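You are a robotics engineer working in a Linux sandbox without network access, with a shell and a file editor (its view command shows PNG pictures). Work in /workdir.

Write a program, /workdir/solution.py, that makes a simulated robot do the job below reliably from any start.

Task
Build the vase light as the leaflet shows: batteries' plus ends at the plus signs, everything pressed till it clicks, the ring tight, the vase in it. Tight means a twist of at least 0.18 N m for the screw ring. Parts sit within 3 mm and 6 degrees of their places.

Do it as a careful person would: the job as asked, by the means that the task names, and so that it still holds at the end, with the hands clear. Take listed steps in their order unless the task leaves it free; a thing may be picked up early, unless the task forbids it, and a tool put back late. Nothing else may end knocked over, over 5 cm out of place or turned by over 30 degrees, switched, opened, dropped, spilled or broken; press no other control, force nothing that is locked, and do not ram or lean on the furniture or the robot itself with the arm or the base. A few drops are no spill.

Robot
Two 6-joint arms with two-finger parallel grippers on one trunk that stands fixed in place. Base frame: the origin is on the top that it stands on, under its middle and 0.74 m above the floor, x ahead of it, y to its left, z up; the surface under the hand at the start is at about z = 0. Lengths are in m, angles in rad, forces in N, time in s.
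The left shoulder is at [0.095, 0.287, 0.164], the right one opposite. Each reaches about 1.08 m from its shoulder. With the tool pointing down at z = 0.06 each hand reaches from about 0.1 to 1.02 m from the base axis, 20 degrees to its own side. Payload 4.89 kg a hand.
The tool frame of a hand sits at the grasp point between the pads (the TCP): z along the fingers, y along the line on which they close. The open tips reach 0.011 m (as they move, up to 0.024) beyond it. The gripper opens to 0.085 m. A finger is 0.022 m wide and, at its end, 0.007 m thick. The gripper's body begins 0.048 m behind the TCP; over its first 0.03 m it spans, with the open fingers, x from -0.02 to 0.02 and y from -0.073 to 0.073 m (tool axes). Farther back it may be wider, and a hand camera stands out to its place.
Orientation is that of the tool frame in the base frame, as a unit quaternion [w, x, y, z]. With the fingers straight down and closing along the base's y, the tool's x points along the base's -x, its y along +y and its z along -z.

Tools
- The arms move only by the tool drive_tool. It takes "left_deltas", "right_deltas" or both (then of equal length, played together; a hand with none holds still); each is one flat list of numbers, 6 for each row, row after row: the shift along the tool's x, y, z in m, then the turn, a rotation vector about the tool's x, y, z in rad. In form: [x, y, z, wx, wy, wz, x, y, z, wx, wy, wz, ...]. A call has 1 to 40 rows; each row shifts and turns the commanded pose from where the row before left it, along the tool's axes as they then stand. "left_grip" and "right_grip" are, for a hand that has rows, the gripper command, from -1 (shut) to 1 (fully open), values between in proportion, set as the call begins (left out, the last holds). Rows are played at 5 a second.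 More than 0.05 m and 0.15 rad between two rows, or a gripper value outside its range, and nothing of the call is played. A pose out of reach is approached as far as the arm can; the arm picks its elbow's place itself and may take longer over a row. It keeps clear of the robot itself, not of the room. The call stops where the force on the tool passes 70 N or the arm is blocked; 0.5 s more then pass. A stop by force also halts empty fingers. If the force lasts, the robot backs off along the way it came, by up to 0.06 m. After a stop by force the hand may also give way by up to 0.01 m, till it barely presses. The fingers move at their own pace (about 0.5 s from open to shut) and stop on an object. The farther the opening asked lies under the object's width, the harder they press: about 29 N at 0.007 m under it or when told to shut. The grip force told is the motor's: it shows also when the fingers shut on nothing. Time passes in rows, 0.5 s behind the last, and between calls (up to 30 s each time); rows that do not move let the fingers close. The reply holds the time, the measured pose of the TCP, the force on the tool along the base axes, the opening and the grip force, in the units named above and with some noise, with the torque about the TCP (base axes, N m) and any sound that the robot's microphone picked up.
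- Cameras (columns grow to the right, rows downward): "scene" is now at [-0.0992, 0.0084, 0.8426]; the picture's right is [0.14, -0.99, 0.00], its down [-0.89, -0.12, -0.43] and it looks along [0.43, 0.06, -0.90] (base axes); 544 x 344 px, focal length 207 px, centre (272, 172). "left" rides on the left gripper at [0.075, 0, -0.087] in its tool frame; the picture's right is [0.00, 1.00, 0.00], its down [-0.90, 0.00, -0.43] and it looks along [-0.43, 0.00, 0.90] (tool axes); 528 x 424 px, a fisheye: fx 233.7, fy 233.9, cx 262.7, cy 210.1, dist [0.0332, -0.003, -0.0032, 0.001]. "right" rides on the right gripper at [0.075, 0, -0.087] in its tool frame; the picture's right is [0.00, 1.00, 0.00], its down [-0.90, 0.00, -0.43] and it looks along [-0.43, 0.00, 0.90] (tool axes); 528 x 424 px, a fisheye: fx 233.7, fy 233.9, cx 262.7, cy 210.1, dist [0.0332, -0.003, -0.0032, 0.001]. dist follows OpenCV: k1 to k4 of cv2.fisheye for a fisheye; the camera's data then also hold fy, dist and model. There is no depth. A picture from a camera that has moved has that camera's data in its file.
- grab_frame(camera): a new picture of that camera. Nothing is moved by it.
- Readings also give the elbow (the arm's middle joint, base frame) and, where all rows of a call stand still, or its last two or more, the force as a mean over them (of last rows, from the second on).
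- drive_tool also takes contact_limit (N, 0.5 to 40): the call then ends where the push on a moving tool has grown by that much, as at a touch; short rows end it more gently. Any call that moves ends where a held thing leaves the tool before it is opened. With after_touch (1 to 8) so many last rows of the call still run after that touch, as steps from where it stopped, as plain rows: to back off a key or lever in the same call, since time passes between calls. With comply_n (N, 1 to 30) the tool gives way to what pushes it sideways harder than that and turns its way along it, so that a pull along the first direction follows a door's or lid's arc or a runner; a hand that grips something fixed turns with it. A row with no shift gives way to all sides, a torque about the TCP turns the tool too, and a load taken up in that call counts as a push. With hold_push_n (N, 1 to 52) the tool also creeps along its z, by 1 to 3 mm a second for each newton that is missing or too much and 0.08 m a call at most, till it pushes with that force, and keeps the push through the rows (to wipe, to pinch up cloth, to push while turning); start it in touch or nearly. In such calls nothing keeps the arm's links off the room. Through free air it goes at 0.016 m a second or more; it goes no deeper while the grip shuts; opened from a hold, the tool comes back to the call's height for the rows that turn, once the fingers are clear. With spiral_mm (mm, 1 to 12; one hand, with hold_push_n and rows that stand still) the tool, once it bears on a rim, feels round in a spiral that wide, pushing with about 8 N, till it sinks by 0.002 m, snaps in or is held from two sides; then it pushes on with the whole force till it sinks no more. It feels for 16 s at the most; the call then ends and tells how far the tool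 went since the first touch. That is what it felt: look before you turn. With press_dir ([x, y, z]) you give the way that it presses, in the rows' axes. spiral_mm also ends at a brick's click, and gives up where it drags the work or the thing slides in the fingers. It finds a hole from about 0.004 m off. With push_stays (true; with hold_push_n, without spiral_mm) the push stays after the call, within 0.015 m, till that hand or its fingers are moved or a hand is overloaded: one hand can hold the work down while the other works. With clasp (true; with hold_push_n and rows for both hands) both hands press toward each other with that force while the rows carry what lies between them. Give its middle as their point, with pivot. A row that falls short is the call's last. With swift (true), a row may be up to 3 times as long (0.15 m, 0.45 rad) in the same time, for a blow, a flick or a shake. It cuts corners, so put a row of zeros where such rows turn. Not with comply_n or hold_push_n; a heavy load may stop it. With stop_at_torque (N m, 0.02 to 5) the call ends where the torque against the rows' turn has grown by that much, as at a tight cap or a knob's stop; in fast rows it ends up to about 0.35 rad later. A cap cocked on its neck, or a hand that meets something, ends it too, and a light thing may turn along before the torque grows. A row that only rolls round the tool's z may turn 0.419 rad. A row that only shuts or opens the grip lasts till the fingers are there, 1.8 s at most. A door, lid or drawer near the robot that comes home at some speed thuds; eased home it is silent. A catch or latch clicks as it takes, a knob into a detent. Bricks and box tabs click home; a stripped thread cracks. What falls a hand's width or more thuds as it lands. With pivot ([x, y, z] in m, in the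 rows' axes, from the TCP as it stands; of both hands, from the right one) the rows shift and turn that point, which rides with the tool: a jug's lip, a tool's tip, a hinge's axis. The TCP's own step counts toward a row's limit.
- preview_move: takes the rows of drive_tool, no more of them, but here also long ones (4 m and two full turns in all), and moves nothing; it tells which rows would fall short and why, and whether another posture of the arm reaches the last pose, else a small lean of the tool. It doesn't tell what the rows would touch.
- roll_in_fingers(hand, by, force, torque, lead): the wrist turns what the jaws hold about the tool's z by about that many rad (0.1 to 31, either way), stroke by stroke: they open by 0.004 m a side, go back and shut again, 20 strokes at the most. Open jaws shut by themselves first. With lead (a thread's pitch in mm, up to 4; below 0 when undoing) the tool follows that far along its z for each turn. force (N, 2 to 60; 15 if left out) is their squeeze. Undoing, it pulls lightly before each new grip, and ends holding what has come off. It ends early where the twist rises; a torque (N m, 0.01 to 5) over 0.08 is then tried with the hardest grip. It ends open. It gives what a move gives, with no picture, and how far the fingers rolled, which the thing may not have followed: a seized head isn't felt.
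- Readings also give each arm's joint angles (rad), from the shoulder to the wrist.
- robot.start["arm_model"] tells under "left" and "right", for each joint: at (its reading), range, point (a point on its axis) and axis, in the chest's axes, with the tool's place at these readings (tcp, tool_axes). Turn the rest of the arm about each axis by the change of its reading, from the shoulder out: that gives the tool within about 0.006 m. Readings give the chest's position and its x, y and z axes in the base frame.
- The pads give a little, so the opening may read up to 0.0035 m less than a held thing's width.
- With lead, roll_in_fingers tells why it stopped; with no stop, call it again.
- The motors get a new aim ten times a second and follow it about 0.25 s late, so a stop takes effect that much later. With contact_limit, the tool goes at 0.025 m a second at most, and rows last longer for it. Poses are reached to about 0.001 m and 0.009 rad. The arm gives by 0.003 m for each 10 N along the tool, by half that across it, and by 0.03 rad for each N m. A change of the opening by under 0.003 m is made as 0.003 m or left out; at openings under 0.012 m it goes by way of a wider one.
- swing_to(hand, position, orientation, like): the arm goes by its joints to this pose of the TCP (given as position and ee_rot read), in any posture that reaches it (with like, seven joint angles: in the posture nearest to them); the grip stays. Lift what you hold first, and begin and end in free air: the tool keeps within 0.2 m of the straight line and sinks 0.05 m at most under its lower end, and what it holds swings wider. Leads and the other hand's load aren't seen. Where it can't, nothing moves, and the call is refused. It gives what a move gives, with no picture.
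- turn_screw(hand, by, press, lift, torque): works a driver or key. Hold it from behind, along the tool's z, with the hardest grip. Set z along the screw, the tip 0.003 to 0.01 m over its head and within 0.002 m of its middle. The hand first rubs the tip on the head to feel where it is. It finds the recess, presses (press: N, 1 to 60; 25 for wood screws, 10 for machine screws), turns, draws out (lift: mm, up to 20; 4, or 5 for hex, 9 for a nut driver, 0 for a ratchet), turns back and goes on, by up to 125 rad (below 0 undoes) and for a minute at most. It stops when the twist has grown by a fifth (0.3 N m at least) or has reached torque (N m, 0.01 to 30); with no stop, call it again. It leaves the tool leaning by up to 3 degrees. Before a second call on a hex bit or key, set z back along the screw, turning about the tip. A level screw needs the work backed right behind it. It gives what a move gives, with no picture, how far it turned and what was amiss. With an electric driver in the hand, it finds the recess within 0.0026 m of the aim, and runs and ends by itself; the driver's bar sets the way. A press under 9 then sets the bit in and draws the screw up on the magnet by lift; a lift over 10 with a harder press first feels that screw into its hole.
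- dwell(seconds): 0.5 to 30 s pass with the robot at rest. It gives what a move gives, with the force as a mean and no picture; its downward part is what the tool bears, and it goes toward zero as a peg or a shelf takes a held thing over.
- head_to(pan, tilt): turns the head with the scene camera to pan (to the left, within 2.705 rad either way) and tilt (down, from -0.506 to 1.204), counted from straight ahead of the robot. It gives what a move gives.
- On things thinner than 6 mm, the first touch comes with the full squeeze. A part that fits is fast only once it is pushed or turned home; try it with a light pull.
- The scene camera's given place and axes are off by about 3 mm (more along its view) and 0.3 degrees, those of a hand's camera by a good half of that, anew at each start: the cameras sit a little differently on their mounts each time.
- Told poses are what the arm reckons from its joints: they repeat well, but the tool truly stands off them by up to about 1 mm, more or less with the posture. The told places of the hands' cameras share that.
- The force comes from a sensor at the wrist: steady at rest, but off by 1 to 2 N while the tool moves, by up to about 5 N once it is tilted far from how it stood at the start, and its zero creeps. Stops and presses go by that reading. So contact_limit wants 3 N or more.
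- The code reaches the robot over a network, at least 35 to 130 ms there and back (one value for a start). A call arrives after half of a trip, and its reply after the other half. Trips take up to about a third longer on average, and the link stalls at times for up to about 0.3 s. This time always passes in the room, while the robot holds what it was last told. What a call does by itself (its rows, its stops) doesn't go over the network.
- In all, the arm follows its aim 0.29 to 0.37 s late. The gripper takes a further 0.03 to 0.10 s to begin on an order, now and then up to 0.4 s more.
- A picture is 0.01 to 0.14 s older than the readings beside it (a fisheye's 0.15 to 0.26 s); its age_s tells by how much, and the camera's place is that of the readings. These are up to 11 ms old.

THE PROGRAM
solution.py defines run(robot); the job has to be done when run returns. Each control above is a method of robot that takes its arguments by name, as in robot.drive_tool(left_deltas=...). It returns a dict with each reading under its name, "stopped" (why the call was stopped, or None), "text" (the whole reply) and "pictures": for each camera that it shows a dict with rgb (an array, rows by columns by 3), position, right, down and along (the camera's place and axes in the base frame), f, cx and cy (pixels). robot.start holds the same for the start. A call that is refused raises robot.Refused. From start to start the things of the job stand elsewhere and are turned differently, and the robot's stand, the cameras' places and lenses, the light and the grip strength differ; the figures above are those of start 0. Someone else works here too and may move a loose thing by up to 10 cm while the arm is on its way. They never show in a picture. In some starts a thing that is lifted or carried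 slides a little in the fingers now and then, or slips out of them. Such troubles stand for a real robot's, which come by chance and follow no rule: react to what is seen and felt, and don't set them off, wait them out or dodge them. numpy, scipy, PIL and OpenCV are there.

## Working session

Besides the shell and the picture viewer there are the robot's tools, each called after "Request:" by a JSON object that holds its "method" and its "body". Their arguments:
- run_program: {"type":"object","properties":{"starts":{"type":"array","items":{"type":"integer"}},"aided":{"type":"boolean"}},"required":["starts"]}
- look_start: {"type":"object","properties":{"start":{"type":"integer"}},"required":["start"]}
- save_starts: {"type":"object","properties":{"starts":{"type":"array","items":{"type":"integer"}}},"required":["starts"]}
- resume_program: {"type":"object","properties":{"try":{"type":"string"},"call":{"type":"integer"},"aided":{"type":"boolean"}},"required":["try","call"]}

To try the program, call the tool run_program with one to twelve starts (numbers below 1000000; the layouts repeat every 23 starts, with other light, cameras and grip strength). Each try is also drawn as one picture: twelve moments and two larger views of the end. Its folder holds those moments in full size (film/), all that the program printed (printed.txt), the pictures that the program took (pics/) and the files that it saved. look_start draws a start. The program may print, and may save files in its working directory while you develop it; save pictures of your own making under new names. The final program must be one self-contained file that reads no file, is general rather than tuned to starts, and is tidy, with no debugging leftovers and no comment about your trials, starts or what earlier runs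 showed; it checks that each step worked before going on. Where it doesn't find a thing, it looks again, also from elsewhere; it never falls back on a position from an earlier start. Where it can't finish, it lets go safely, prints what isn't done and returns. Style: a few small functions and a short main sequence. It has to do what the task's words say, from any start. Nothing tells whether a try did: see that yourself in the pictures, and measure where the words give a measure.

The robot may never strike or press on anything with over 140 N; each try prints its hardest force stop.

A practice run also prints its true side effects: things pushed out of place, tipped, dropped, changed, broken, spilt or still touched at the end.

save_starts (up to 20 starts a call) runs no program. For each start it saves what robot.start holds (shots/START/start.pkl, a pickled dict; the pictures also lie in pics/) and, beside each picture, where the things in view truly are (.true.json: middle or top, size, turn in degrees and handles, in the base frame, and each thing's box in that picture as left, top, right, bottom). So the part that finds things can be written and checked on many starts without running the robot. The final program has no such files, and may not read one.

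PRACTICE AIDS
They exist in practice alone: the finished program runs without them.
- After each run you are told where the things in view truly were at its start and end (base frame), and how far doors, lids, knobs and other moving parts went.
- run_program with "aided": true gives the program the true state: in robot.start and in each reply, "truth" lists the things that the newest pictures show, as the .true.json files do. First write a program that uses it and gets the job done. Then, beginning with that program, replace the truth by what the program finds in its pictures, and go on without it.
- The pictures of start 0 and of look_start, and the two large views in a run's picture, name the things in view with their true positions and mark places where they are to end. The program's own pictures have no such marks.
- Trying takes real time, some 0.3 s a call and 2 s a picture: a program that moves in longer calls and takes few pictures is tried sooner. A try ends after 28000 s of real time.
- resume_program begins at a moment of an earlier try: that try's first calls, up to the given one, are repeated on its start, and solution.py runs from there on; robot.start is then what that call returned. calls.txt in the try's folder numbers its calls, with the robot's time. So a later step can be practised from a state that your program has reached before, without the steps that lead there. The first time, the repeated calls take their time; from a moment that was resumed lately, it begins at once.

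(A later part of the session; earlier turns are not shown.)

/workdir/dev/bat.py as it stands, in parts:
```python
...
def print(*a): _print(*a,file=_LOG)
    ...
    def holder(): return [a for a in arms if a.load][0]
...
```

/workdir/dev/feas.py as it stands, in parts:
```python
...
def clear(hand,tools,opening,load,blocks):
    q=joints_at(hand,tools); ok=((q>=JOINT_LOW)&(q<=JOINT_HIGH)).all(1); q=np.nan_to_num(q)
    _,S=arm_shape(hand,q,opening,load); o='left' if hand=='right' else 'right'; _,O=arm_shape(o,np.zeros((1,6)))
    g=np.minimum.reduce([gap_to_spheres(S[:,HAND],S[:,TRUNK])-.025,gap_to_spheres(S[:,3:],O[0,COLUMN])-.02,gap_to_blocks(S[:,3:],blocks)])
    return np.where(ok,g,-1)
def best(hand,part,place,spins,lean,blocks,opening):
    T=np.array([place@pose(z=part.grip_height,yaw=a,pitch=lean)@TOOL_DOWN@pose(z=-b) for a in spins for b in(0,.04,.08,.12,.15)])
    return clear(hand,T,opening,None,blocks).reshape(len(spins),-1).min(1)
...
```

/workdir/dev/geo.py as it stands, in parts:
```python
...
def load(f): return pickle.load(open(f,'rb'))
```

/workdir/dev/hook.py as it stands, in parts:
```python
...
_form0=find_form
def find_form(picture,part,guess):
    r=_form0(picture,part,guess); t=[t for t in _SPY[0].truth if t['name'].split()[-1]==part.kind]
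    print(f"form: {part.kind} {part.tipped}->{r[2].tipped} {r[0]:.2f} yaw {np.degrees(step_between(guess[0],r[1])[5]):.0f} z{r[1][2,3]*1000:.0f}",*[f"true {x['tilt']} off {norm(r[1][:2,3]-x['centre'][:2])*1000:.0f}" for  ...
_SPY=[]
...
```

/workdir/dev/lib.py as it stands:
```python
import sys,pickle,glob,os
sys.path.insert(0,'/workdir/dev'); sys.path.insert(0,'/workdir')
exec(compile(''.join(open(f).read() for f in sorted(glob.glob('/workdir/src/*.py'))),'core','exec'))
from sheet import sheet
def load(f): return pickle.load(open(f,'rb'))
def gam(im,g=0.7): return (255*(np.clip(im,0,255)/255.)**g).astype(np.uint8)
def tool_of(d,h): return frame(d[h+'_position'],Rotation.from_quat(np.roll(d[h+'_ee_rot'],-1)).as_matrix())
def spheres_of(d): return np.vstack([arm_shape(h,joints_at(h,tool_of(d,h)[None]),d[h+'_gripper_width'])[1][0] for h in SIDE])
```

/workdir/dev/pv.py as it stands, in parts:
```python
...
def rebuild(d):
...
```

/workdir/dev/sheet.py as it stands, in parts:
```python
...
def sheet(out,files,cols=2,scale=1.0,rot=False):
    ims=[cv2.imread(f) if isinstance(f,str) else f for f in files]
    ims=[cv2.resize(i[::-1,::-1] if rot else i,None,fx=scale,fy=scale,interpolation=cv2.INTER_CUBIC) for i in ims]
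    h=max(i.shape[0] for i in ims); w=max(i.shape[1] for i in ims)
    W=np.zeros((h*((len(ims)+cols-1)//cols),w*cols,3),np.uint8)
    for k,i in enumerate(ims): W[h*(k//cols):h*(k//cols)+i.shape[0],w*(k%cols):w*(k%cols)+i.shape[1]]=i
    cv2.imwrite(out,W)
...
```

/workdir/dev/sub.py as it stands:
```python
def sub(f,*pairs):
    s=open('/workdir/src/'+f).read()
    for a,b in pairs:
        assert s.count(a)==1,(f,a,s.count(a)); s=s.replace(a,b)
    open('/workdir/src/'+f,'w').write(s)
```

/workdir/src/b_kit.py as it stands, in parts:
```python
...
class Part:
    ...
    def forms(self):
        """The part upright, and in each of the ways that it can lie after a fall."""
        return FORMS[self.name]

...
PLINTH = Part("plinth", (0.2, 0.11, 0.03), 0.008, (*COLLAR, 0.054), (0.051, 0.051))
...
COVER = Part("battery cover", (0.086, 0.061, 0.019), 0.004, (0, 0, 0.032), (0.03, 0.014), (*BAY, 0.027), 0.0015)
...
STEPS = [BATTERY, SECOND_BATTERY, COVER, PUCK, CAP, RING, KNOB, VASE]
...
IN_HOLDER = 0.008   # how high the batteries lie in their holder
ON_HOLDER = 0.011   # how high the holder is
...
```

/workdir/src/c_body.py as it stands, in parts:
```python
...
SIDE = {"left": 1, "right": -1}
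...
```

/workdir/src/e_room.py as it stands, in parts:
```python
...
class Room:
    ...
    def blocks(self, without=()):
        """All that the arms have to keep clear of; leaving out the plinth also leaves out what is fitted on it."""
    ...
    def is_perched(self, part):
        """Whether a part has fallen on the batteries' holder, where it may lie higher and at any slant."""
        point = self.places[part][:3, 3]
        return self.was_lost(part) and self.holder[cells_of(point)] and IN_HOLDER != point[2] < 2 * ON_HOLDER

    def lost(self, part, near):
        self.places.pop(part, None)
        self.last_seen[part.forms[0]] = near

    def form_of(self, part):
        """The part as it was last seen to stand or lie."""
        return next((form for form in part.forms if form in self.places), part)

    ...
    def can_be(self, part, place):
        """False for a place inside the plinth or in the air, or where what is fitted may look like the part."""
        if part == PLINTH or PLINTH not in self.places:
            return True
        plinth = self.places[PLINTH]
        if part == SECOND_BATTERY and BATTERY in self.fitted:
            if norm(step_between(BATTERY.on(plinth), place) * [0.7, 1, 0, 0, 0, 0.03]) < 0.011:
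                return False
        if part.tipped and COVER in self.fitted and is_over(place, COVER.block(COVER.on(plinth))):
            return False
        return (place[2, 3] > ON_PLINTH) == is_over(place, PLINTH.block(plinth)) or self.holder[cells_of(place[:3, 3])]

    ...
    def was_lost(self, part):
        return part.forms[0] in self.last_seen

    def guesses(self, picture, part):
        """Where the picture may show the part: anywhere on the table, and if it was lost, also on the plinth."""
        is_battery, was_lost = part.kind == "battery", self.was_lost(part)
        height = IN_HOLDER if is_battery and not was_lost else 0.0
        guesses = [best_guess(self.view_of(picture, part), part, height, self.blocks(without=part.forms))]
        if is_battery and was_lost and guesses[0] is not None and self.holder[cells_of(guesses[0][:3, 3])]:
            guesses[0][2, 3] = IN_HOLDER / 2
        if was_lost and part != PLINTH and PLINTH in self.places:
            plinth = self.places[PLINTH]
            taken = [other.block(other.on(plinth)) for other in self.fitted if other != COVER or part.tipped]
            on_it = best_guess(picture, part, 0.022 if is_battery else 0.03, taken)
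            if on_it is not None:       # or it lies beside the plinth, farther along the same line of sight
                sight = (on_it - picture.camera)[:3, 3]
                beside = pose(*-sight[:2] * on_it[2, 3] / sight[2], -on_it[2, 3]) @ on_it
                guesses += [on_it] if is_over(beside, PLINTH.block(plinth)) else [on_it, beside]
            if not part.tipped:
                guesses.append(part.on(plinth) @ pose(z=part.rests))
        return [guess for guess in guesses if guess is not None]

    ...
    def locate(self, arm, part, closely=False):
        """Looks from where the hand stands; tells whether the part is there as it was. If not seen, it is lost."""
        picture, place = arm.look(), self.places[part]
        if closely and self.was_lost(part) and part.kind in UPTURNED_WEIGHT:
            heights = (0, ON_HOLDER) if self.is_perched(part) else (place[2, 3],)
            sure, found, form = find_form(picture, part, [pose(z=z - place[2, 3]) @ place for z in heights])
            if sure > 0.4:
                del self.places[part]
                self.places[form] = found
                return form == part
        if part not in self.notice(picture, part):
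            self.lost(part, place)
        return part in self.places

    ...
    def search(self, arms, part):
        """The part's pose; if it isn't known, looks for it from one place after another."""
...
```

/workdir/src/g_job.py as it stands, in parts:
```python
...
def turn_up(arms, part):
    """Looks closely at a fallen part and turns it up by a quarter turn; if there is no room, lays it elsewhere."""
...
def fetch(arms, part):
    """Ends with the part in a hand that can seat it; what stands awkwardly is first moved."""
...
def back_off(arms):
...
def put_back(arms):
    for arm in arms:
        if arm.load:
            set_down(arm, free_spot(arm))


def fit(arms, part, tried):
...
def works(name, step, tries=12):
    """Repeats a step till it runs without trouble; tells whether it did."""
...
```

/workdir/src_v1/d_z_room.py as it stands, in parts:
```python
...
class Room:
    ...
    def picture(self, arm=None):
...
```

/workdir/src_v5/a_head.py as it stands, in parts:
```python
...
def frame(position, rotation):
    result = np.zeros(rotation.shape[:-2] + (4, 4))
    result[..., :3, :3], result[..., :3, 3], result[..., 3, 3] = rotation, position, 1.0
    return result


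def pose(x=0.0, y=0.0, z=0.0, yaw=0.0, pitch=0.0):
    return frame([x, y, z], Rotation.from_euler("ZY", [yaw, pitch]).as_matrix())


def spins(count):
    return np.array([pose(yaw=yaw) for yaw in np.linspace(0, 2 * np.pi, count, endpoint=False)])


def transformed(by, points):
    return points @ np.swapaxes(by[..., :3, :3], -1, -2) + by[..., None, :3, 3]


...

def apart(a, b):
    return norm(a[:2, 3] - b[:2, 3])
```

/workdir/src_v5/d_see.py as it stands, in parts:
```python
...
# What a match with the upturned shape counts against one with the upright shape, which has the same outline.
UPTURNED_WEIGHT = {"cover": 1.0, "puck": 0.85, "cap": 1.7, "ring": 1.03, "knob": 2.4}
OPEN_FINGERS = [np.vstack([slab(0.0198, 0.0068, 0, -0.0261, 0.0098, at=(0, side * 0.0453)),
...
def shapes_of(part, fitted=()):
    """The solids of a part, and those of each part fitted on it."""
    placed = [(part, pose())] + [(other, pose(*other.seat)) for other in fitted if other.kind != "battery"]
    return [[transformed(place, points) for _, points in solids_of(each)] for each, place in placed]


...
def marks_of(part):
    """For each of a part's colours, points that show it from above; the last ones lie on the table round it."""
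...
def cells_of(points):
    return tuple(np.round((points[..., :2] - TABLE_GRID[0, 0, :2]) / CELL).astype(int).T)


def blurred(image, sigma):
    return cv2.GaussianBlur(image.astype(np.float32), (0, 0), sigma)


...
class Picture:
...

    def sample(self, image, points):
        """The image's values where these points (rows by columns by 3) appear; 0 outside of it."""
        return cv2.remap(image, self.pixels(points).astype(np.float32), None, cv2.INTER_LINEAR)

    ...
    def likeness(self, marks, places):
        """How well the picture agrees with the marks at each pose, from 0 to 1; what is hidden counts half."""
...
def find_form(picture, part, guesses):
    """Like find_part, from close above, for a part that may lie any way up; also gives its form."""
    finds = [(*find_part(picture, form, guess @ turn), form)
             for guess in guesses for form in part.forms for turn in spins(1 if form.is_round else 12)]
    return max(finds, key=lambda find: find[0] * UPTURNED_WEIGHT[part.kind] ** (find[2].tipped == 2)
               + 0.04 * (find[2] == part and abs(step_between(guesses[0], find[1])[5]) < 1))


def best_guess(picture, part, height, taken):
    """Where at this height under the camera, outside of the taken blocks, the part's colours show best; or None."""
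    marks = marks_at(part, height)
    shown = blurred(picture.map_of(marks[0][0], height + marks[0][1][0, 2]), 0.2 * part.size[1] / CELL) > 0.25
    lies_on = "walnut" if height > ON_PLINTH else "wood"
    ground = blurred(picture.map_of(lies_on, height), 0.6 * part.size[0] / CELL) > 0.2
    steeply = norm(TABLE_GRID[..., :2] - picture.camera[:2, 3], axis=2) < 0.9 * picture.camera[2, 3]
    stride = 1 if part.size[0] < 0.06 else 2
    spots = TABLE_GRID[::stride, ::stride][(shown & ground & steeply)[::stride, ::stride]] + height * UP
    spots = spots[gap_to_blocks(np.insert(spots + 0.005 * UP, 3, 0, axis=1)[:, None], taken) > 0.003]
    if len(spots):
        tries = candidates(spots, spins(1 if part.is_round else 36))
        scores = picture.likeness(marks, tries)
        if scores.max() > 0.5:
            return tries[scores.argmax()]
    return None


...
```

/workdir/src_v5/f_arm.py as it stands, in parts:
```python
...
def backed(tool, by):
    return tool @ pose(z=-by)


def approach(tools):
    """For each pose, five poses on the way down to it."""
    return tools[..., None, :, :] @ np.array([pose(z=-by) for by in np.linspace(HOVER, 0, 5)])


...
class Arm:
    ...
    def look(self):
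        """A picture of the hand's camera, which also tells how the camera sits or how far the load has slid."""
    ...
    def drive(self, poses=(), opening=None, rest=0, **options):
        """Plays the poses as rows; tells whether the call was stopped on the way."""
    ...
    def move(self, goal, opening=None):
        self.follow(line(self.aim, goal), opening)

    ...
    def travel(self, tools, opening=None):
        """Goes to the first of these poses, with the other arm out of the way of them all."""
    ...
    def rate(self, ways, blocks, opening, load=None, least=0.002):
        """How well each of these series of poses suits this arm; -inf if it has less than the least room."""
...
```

View /tmp/a.png

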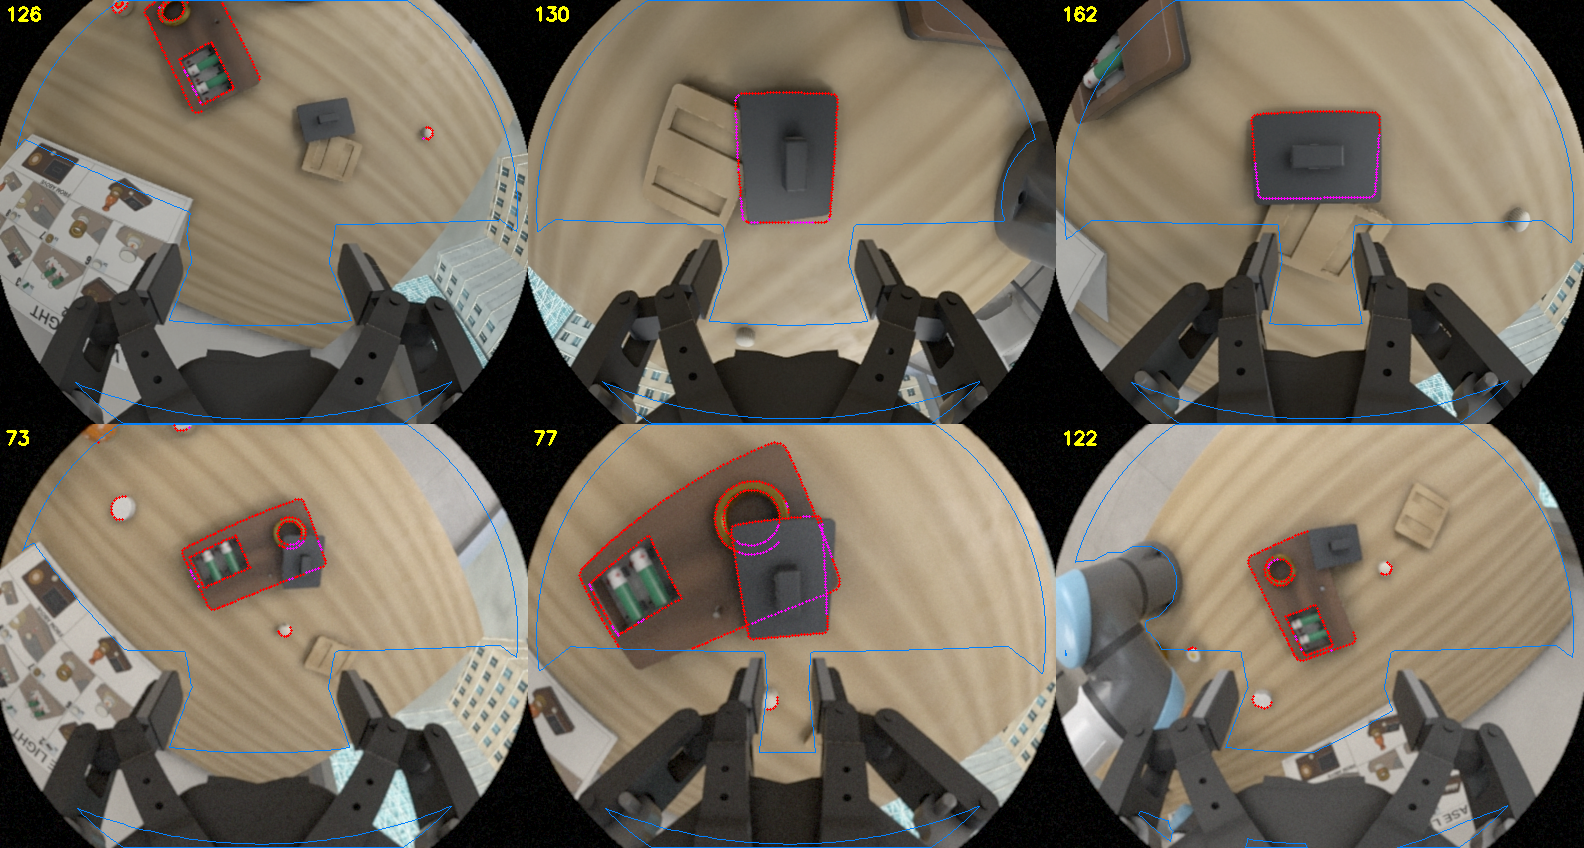

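```bash
cd /workdir/dev; export OMP_NUM_THREADS=1 OPENBLAS_NUM_THREADS=1; cat perch.py; cat > cov.py <<'EOF'
# close looks at a fallen cover: free-slant fits
import sys,re; sys.path.insert(0,'/workdir/dev')
from pv import *
def cases():
    for run in sorted(glob.glob('/workdir/runs/0[2-9]*')):
        if not os.path.exists(run+'/log.txt'): continue
        last=None
        for l in open(run+'/log.txt'):
            m=re.match(r'#(\d+) pic',l)
            if m: last=int(m[1])
            if l.startswith('form: cover'): yield run,last
if __name__=='__main__':
  for run,n in cases():
    d=load(f'{run}/p{n:03d}.pkl'); t=[t for t in d['truth'] if 'cover' in t['name']]
    if not t: continue
    t=t[0]
    try: room,arm=rebuild(d); P=arm.look()
    except Exception as e: print(run,n,'skip',e); continue
    form=room.form_of(COVER); g=room.places[form]
    shapes=shapes_of(COVER); best=[]
    for z in (0,0.015,0.03):
        s=g[:3,3]-P.camera[:3,3]; z0=g[2,3]+(0.009 if form.tipped else 0)
        pl=pose(*s*(z-z0)/s[2]*[1,1,0],) @ frame([*g[:2,3],z],g[:3,:3])
        for _ in range(2): pl,sup=P.fit(shapes,pl,[.004,.004,.006,.15,.15,.12])
        best.append((sup,pl))
    sup,pl=max(best,key=sureness)
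    c=transformed(pl,np.array([[0,0,0.0095 if t['tilt']<90 else -0.0048]]))[0]
    print(run[-12:],n,'true tilt',t['tilt'],'est',round(np.degrees(np.arccos(pl[2,2]))),'sup',round(sup,2),'err',((c-t['centre'])*1000).round(1),'z',round(pl[2,3]*1000))
EOF
python3 cov.py
```

```text
# ---- practice only: drops parts on the holder
def _core_run(robot):
    room = Room(robot)
    room.arms = arms = [Arm(robot, hand, room) for hand in SIDE]
    arms[0].other, arms[1].other = arms[1], arms[0]
    works("survey", room.survey)
    slots=[room.search(arms,b).copy() for b in STEPS[:2]]
    for b in STEPS[:2]: works(b.name, partial(fit, arms, b))
    R=np.random.default_rng(int(np.asarray(robot.start['pictures']['scene']['rgb'])[:50].sum()))
    def get(part,tried):
        if tried%4==3: room.snags.clear(); room.barred.clear()
        back_off(arms); put_back(arms)
        for _ in range(6):
            if room.form_of(part).tipped: turn_up(arms, room.form_of(part))
        fetch(arms,part)
    for part in (KNOB,KNOB,PUCK,CAP,KNOB):
        if not works(part.name,partial(get,part)): print('RESULT: failed',part.name); continue
        arm=[a for a in arms if a.load][0]
        at=slots[R.integers(2)]@pose(*R.normal(0,[0.012,0.006]),0.03)
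        tools=at@spins(12)@pose(pitch=R.uniform(-.25,.25))@inv(arm.held); m=arm.rate(approach(tools),room.blocks(),arm.opening,arm.load)
        if not np.isfinite(m).any():
            print('RESULT: no way over the holder'); put_back(arms); continue
        T=tools[m.argmax()]
        def drop(tried):
            arm.travel(approach(T)); arm.move(T)
        if not works('drop',drop,1): continue
        arm.drive(opening=arm.opening+.02,rest=2); arm.load=None; room.lost(part,arm.tool); arm.move(backed(T,HOVER)); arm.look()
        print('DROP: ',[(t['centre'],t['tilt']) for t in robot.truth if t['name']==part.name])
        ok=works(part.name,partial(get,part))
        if ok:
            [a for a in arms if a.load][0].look(); print('RESULT: ',[(t['name'],t['tilt']) for t in robot.truth if t['name']==part.name]); works('back',lambda t:put_back(arms),2)
        else: print('RESULT: failed',part.name)
033_start231 16 true tilt 180 est 1 sup 1.0 err [-0.3 -0.2 -6.3] z 8
033_start231 23 true tilt 180 est 1 sup 1.0 err [-0.5 -0.4 -6.4] z 8
033_start231 49 true tilt 0 est 0 sup 1.0 err [ 0.3  0.1 -1.5] z -1
038_start231 76 true tilt 180 est 1 sup 1.0 err [ 0.2 -0.8 -6.5] z 8
038_start231 83 true tilt 180 est 1 sup 1.0 err [ 0.4 -0.9 -6.6] z 8
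038_start231 98 true tilt 180 est 1 sup 1.0 err [-0.   0.2 -6.5] z 8
038_start231 120 true tilt 0 est 0 sup 1.0 err [-0.3  0.1 -1.9] z -1
046_start328 149 true tilt 9 est 8 sup 1.0 err [-0.2  1.  -0.1] z 6
046_start328 171 true tilt 180 est 1 sup 1.0 err [ 0.8 -0.1 -5.2] z 10
046_start328 192 true tilt 0 est 3 sup 0.95 err [ 0.5  0.  -0.7] z 0
046_start328 197 true tilt 0 est 5 sup 0.94 err [ 0.8  0.4 -1. ] z 0
046_start328 215 true tilt 0 est 1 sup 1.0 err [-0.  -0.5 -1.3] z -1
046_start331 77 true tilt 15 est 15 sup 1.0 err [-0.9 -0.8 -1.8] z 34
046_start331 88 true tilt 15 est 15 sup 1.0 err [-0.4 -0.2 -1.6] z 34
046_start331 108 true tilt 0 est 1 sup 1.0 err [-0.4 -0.2 -2.3] z -2
046_start334 108 true tilt 0 est 1 sup 1.0 err [-0.6  0.3 -0.7] z 0
046_start343 101 true tilt 0 est 2 sup 1.0 err [ 0.1  0.3 -1.1] z -1
048_start328 130 true tilt 15 est 15 sup 1.0 err [-0.1  0.6 -0. ] z 8
048_start328 148 true tilt 16 est 15 sup 1.0 err [ 0.1  0.4 -0.1] z 8
048_start328 153 true tilt 16 est 16 sup 1.0 err [ 0.1  0.6 -0.1] z 8
048_start328 162 true tilt 16 est 16 sup 1.0 err [ 1.1 -0.7  0. ] z 8
048_start328 170 true tilt 16 est 16 sup 1.0 err [ 0.9 -0.4 -0.7] z 7
048_start328 177 true tilt 16 est 15 sup 1.0 err [ 1.  -0.7 -0. ] z 8
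048_start328 183 true tilt 16 est 16 sup 1.0 err [ 0.9 -0.4 -0.9] z 7
048_start328 188 true tilt 16 est 16 sup 1.0 err [ 0.7 -0.8 -0.2] z 8
048_start328 201 true tilt 16 est 16 sup 1.0 err [ 0.6  0.3 -0.4] z 8
048_start328 207 true tilt 16 est 16 sup 1.0 err [0.7 0.5 0.1] z 8
048_start328 214 true tilt 16 est 16 sup 1.0 err [ 0.7 -0.  -0. ] z 8
048_start328 220 true tilt 16 est 16 sup 1.0 err [ 0.6  0.6 -0.1] z 8
048_start328 225 true tilt 16 est 16 sup 1.0 err [ 0.7 -0.  -0.1] z 8
048_start328 231 true tilt 16 est 16 sup 1.0 err [ 1.   0.4 -0.7] z 7
048_start328 236 true tilt 16 est 15 sup 1.0 err [ 0.7  0.6 -1.1] z 7
048_start331 77 true tilt 15 est 15 sup 1.0 err [-0.  -0.1 -1.3] z 33
048_start331 86 true tilt 15 est 15 sup 1.0 err [-0.8 -0.7 -1.1] z 34
048_start331 99 true tilt 15 est 15 sup 1.0 err [-0.4 -0.5 -1.9] z 30
048_start331 109 true tilt 15 est 15 sup 1.0 err [-1.3 -0.1 -2.1] z 30
048_start331 126 true tilt 26 est 26 sup 1.0 err [-0.4 -0.6 -1.5] z 17
048_start331 133 true tilt 26 est 26 sup 1.0 err [-0.8 -0.4 -1.6] z 17
048_start331 146 true tilt 26 est 26 sup 1.0 err [-0.8 -0.2 -1.9] z 17
048_start331 157 true tilt 26 est 26 sup 1.0 err [-0.5 -0.4 -1.9] z 16
048_start331 166 true tilt 26 est 26 sup 1.0 err [-0.9 -0.2 -1.6] z 17
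048_start331 179 true tilt 26 est 26 sup 1.0 err [-0.5 -0.2 -1.7] z 17
048_start331 192 true tilt 26 est 26 sup 1.0 err [-0.6 -0.4 -1.8] z 17
048_start334 111 true tilt 0 est 1 sup 1.0 err [ 0.3  0.4 -0.6] z 0
```

```bash
cd /workdir/dev; export OMP_NUM_THREADS=1 OPENBLAS_NUM_THREADS=1; cat > /tmp/t.py <<'EOF'
import sys; sys.path.insert(0,'/workdir/dev')
from cov import *
ims=[]; seen=set()
for run,n in cases():
    d=load(f'{run}/p{n:03d}.pkl'); t=[t for t in d['truth'] if 'cover' in t['name']][0]
    key=(run,t['tilt'],n//60)
    if key in seen: continue
    seen.add(key)
    room,arm=rebuild(d); P=arm.look(); form=room.form_of(COVER); pl=room.places[form]@pose(z=0.009*(form.tipped>0))
    for _ in range(2): pl,sup=P.fit(shapes_of(COVER),pl,[.004,.004,.006,.15,.15,.12])
    G=np.insert(np.dstack(np.mgrid[-.045:.045:.0005,-.033:.033:.0005]),2,0.0052,axis=2)
    im=P.sample(P.rgb,G@pl[:3,:3].T+pl[:3,3]); m=np.median(im); im=np.uint8(np.clip(128+ (im-m)/m*400,0,255))[:,:,::-1].copy()
    cv2.putText(im,f"{t['tilt']} {m:.0f}",(2,14),0,.45,(0,255,255),1); ims.append(im)
sheet('/tmp/a.png',ims,10)
EOF
python3 /tmp/t.py
```

```text
(no output)
```

View /tmp/a.png

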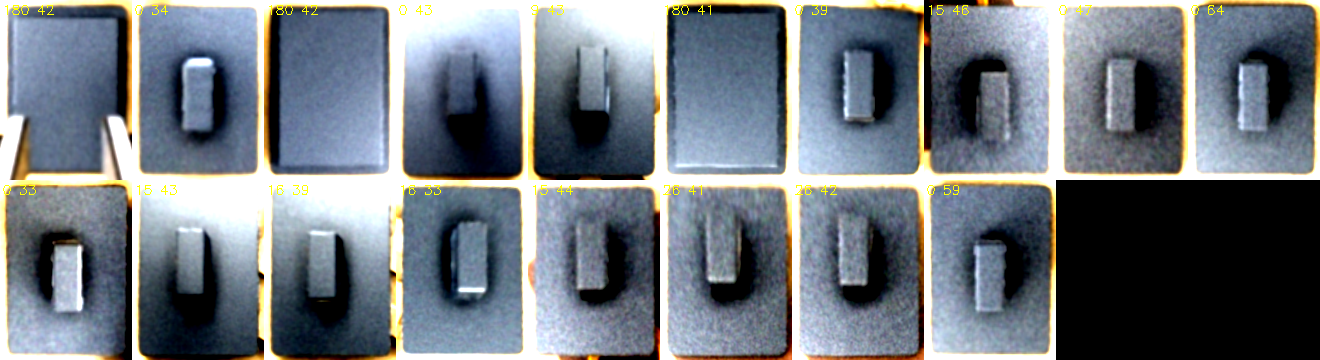

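```bash
cd /workdir/dev; export OMP_NUM_THREADS=1 OPENBLAS_NUM_THREADS=1; cat > /tmp/e1.py <<'EOF'
import sys; sys.path.insert(0,'/workdir/dev')
from sub import sub
sub('d_see.py',
('''UPTURNED_WEIGHT = {"cover": 1.0, "puck"''','''UPTURNED_WEIGHT = {"puck"'''),
('''    def sample(self, image, points):''','''    def at_height(self, place, height):
        """The pose, moved along the line of sight to this height."""
        sight = (place - self.camera)[:3, 3]
        return pose(*sight[:2] * (height - place[2, 3]) / sight[2], height - place[2, 3]) @ place

    def sample(self, image, points):'''),
('''def best_guess(picture''','''def find_cover(picture, guess):
    """The same for the cover, which may also lean on something; its upper side is told by the handle's shadow."""
    give = [0.004, 0.004, 0.006, 0.15, 0.15, 0.12]
    fits = [picture.fit(shapes_of(COVER), picture.at_height(guess, height), give) for height in (0, 0.015, 0.03)]
    place, sure = picture.fit(shapes_of(COVER), max(fits, key=lambda fit: fit[1])[0], give)
    face = transformed(place, np.insert(np.dstack(np.mgrid[-0.03:0.03:0.001, -0.02:0.02:0.001]), 2, 0.005, axis=2))
    light = np.log(picture.sample(picture.rgb, face).sum(2) + 1)
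    sure *= picture.likeness(marks_of(COVER)[:1], place[None])[0]
    contrast = np.std((blurred(light, 1.5) - blurred(light, 4))[5:-5, 5:-5])
    form = COVER.forms[0 if contrast > 0.008 else 1]
    print("form cover", round(contrast, 4))  # DEBUG
    place = place @ pose(z=-0.009 * (form != COVER))
    if not is_aslant(place):
        place = pose(*place[:2, 3], place[2, 3] * (place[2, 3] > 0.004), np.arctan2(place[1, 0], place[0, 0]))
    return sure, place, form


def best_guess(picture'''))
sub('a_head.py',
('''def apart(a, b):''','''def is_aslant(place):
    return place[2, 2] < 0.995


def apart(a, b):'''))
sub('e_room.py',
('''        """Whether a part has fallen on the batteries' holder, where it may lie higher and at any slant."""
        point = self.places[part][:3, 3]
        return self.was_lost(part) and self.holder[cells_of(point)] and IN_HOLDER != point[2] < 2 * ON_HOLDER
''','''        """Whether a part leans on something, or has fallen on the batteries' holder, where it may lie at any slant."""
        point = self.places[part][:3, 3]
        is_on_holder = self.was_lost(part) and self.holder[cells_of(point)] and IN_HOLDER != point[2] < 2 * ON_HOLDER
        return is_on_holder or is_aslant(self.places[part])
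'''),
('''        if part == PLINTH or PLINTH not in self.places:
            return True
        plinth = self.places[PLINTH]
        if part == SECOND''','''        if part == PLINTH or PLINTH not in self.places or is_aslant(place):
            return True
        plinth = self.places[PLINTH]
        if part == SECOND'''),
('''                sight = (on_it - picture.camera)[:3, 3]
                beside = pose(*-sight[:2] * on_it[2, 3] / sight[2], -on_it[2, 3]) @ on_it
''','''                beside = picture.at_height(on_it, 0.0)
'''),
('''        if closely and self.was_lost(part) and part.kind in UPTURNED_WEIGHT:
            heights = (0, ON_HOLDER) if self.is_perched(part) else (place[2, 3],)
            sure, found, form = find_form(picture, part, [pose(z=z - place[2, 3]) @ place for z in heights])
''','''        if closely and self.was_lost(part) and part.kind in ("cover", *UPTURNED_WEIGHT):
            heights = (0, ON_HOLDER) if self.is_perched(part) else (place[2, 3],)
            guesses = [pose(z=z - place[2, 3]) @ place for z in heights]
            sure, found, form = find_cover(picture, place) if part.kind == "cover" else find_form(picture, part, guesses)
'''))
EOF
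python3 /tmp/e1.py; cat >> hook.py <<'EOF'
_cover0=find_cover
def find_cover(picture,guess):
    r=_cover0(picture,guess); t=[t for t in _SPY[0].truth if 'cover' in t['name']]
    print(f"form: cover ->{r[2].tipped} {r[0]:.2f} tilt {np.degrees(np.arccos(min(r[1][2,2],1))):.0f} z{r[1][2,3]*1000:.0f}",*[f"true {x['tilt']} off {norm((r[1]@pose(z=.0095))[:3,3]-x['centre'])*1000:.0f}" for x in t]); return r
EOF
cat > /tmp/t.py <<'EOF'
import sys; sys.path.insert(0,'/workdir/dev')
from cov import *
for run,n in cases():
    d=load(f'{run}/p{n:03d}.pkl'); t=[t for t in d['truth'] if 'cover' in t['name']][0]
    room,arm=rebuild(d); P=arm.look(); form=room.form_of(COVER)
    s,pl,f=find_cover(P,room.places[form])
    print('    ',run[-12:],n,t['tilt'],f.tipped,round(s,2),round(np.degrees(np.arccos(min(1,pl[2,2])))),(((pl@pose(z=.0095))[:3,3]-t['centre'])*1000).round(1))
EOF
python3 /tmp/t.py | paste - - ; cd ..; grep -n '.\{121,\}' src/*.py | grep -v DEBUG
```

```text
form cover 0.0053	     033_start231 16 180 2 0.95 0 [-0.4 -0.3 -0.5]
form cover 0.0044	     033_start231 23 180 2 0.96 0 [-0.5 -0.5 -0.5]
form cover 0.0797	     033_start231 49 0 0 0.95 0 [ 0.4  0.1 -0.5]
form cover 0.0033	     038_start231 76 180 2 0.95 0 [ 0.2 -0.8 -0.5]
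form cover 0.0031	     038_start231 83 180 2 0.96 0 [ 0.4 -1.  -0.5]
form cover 0.0031	     038_start231 98 180 2 0.95 0 [ 0.1  0.2 -0.5]
form cover 0.0568	     038_start231 120 0 0 0.96 0 [-0.3  0.1 -0.5]
form cover 0.0843	     046_start328 149 9 0 0.95 8 [-0.2  1.  -0.1]
form cover 0.0036	     046_start328 171 180 2 0.96 0 [ 0.9 -0.1 -0.5]
form cover 0.0874	     046_start328 192 0 0 0.91 0 [ 1.  -0.3 -0.5]
form cover 0.0861	     046_start328 197 0 0 0.88 0 [ 1.4 -0.2 -0.5]
form cover 0.0955	     046_start328 215 0 0 0.95 0 [ 0.1 -0.5 -0.5]
form cover 0.0883	     046_start331 77 15 0 0.91 15 [-0.9 -0.8 -1.8]
form cover 0.1048	     046_start331 88 15 0 0.91 15 [-0.4 -0.2 -1.6]
form cover 0.0887	     046_start331 108 0 0 0.95 0 [-0.5 -0.2 -0.5]
form cover 0.0767	     046_start334 108 0 0 0.96 0 [-0.5  0.2 -0.5]
form cover 0.1058	     046_start343 101 0 0 0.94 0 [-0.   0.6 -0.5]
form cover 0.0877	     048_start328 130 15 0 0.95 15 [-0.1  0.6 -0.1]
form cover 0.0861	     048_start328 148 16 0 0.95 15 [ 0.1  0.4 -0.2]
form cover 0.0655	     048_start328 153 16 0 0.94 16 [ 0.1  0.6 -0.1]
form cover 0.0659	     048_start328 162 16 0 0.96 16 [ 1.1 -0.7  0. ]
form cover 0.0725	     048_start328 170 16 0 0.9 15 [ 0.9 -0.4 -0.8]
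form cover 0.071	     048_start328 177 16 0 0.96 15 [ 1.  -0.7 -0. ]
form cover 0.0679	     048_start328 183 16 0 0.91 16 [ 0.8 -0.4 -0.5]
form cover 0.0692	     048_start328 188 16 0 0.93 16 [ 0.7 -0.8 -0.2]
form cover 0.0668	     048_start328 201 16 0 0.96 16 [ 0.6  0.3 -0.4]
form cover 0.0773	     048_start328 207 16 0 0.94 16 [0.7 0.6 0.2]
form cover 0.0702	     048_start328 214 16 0 0.95 16 [ 0.7 -0.  -0. ]
form cover 0.0834	     048_start328 220 16 0 0.93 16 [ 0.5  0.6 -0.1]
form cover 0.064	     048_start328 225 16 0 0.96 16 [ 0.7 -0.  -0.1]
form cover 0.0785	     048_start328 231 16 0 0.94 16 [ 0.8  0.5 -0.3]
form cover 0.0801	     048_start328 236 16 0 0.94 16 [ 0.4  0.7 -0.4]
form cover 0.0942	     048_start331 77 15 0 0.94 15 [-0.  -0.1 -1.3]
form cover 0.0825	     048_start331 86 15 0 0.96 15 [-0.8 -0.7 -1.1]
form cover 0.0902	     048_start331 99 15 0 0.94 15 [-0.4 -0.4 -1.7]
form cover 0.0859	     048_start331 109 15 0 0.96 15 [-1.1 -0.2 -1.5]
form cover 0.0849	     048_start331 126 26 0 0.93 26 [-0.4 -0.6 -1.5]
form cover 0.091	     048_start331 133 26 0 0.93 26 [-0.8 -0.4 -1.6]
form cover 0.0891	     048_start331 146 26 0 0.92 26 [-0.8 -0.2 -1.9]
form cover 0.0888	     048_start331 157 26 0 0.92 26 [-0.5 -0.4 -1.9]
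form cover 0.0885	     048_start331 166 26 0 0.92 26 [-0.9 -0.2 -1.6]
form cover 0.0996	     048_start331 179 26 0 0.92 26 [-0.5 -0.2 -1.7]
form cover 0.0942	     048_start331 192 26 0 0.92 26 [-0.6 -0.4 -1.8]
form cover 0.074	     048_start334 111 0 0 0.96 0 [ 0.2  0.4 -0.5]
src/e_room.py:190:            sure, found, form = find_cover(picture, place) if part.kind == "cover" else find_form(picture, part, guesses)
```

```bash
cd /workdir/dev; export OMP_NUM_THREADS=1 OPENBLAS_NUM_THREADS=1; cat > /tmp/e1.py <<'EOF'
import sys; sys.path.insert(0,'/workdir/dev')
from sub import sub
sub('d_see.py',
('''contrast > 0.008''','''contrast > 0.022'''),
('''    print("form cover", round(contrast, 4))  # DEBUG
''',''),
('''    """Like find_part, from close above, for a part that may lie any way up; also gives its form."""
''','''    """Like find_part, from close above, for a part that may lie any way up; also gives its form."""
    if part.kind == "cover":
        return find_cover(picture, guesses[0])
'''))
sub('e_room.py',
('''            guesses = [pose(z=z - place[2, 3]) @ place for z in heights]
            sure, found, form = find_cover(picture, place) if part.kind == "cover" else find_form(picture, part, guesses)
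''','''            sure, found, form = find_form(picture, part, [picture.at_height(place, height) for height in heights])
'''))
EOF
python3 /tmp/e1.py; sed -i 's/^def find_form(picture,part,guess):/def find_form(picture,part,guess):\n    if part.kind=="cover": return _form0(picture,part,guess)/' hook.py
cat > lean.py <<'EOF'

# ---- practice only: drops the cover near the holder and the plinth
def _core_run(robot):
    room = Room(robot)
    room.arms = arms = [Arm(robot, hand, room) for hand in SIDE]
    arms[0].other, arms[1].other = arms[1], arms[0]
    works("survey", room.survey)
    slots=[room.search(arms,b).copy() for b in STEPS[:2]]
    for b in STEPS[:2]: works(b.name, partial(fit, arms, b))
    R=np.random.default_rng(int(np.asarray(robot.start['pictures']['scene']['rgb'])[:50].sum()))
    def get(part,tried):
        if tried%4==3: room.snags.clear(); room.barred.clear()
        back_off(arms); put_back(arms)
        for _ in range(6):
            if room.form_of(part).tipped: turn_up(arms, room.form_of(part))
        fetch(arms,part)
    part=COVER
    works(part.name,partial(get,part))
    for k in range(4):
        arm=[a for a in arms if a.load][0]
        for _ in range(20):
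            at=slots[R.integers(2)]@pose(*R.normal(0,0.03,2),R.uniform(.05,.15)) if R.random()<.3 else room.search(arms,PLINTH)@pose(*R.uniform(-1,1,2)*[.12,.075],R.uniform(.07,.16))
            tools=at@spins(12)@pose(pitch=R.uniform(-.25,.25))@inv(arm.held); m=arm.rate(approach(tools)[:,2:],room.blocks(),arm.opening,arm.load)
            if np.isfinite(m).any(): break
        T=tools[R.choice(np.flatnonzero(np.isfinite(m)))]
        def drop(tried):
            arm.travel(approach(T)[2:]); arm.move(T)
        if not works('drop',drop,1): continue
        arm.drive(opening=arm.opening+.02,rest=2); arm.load=None; room.lost(part,arm.tool); arm.move(backed(T,.07)); arm.look()
        print('DROP: ',[(t['centre'],t['tilt']) for t in robot.truth if t['name']==part.name])
        ok=works(part.name,partial(get,part))
        if ok:
            [a for a in arms if a.load][0].look(); print('RESULT: ',[(t['name'],t['tilt']) for t in robot.truth if t['name']==part.name])
        else: print('RESULT: failed',part.name); return
    print('RESULT: seat',works(part.name,partial(fit,arms,part)))
EOF
cd ..; bash dev/build.sh lean; grep -n '.\{121,\}' src/*.py | grep -v DEBUG
```

```text
1714 solution.py
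```

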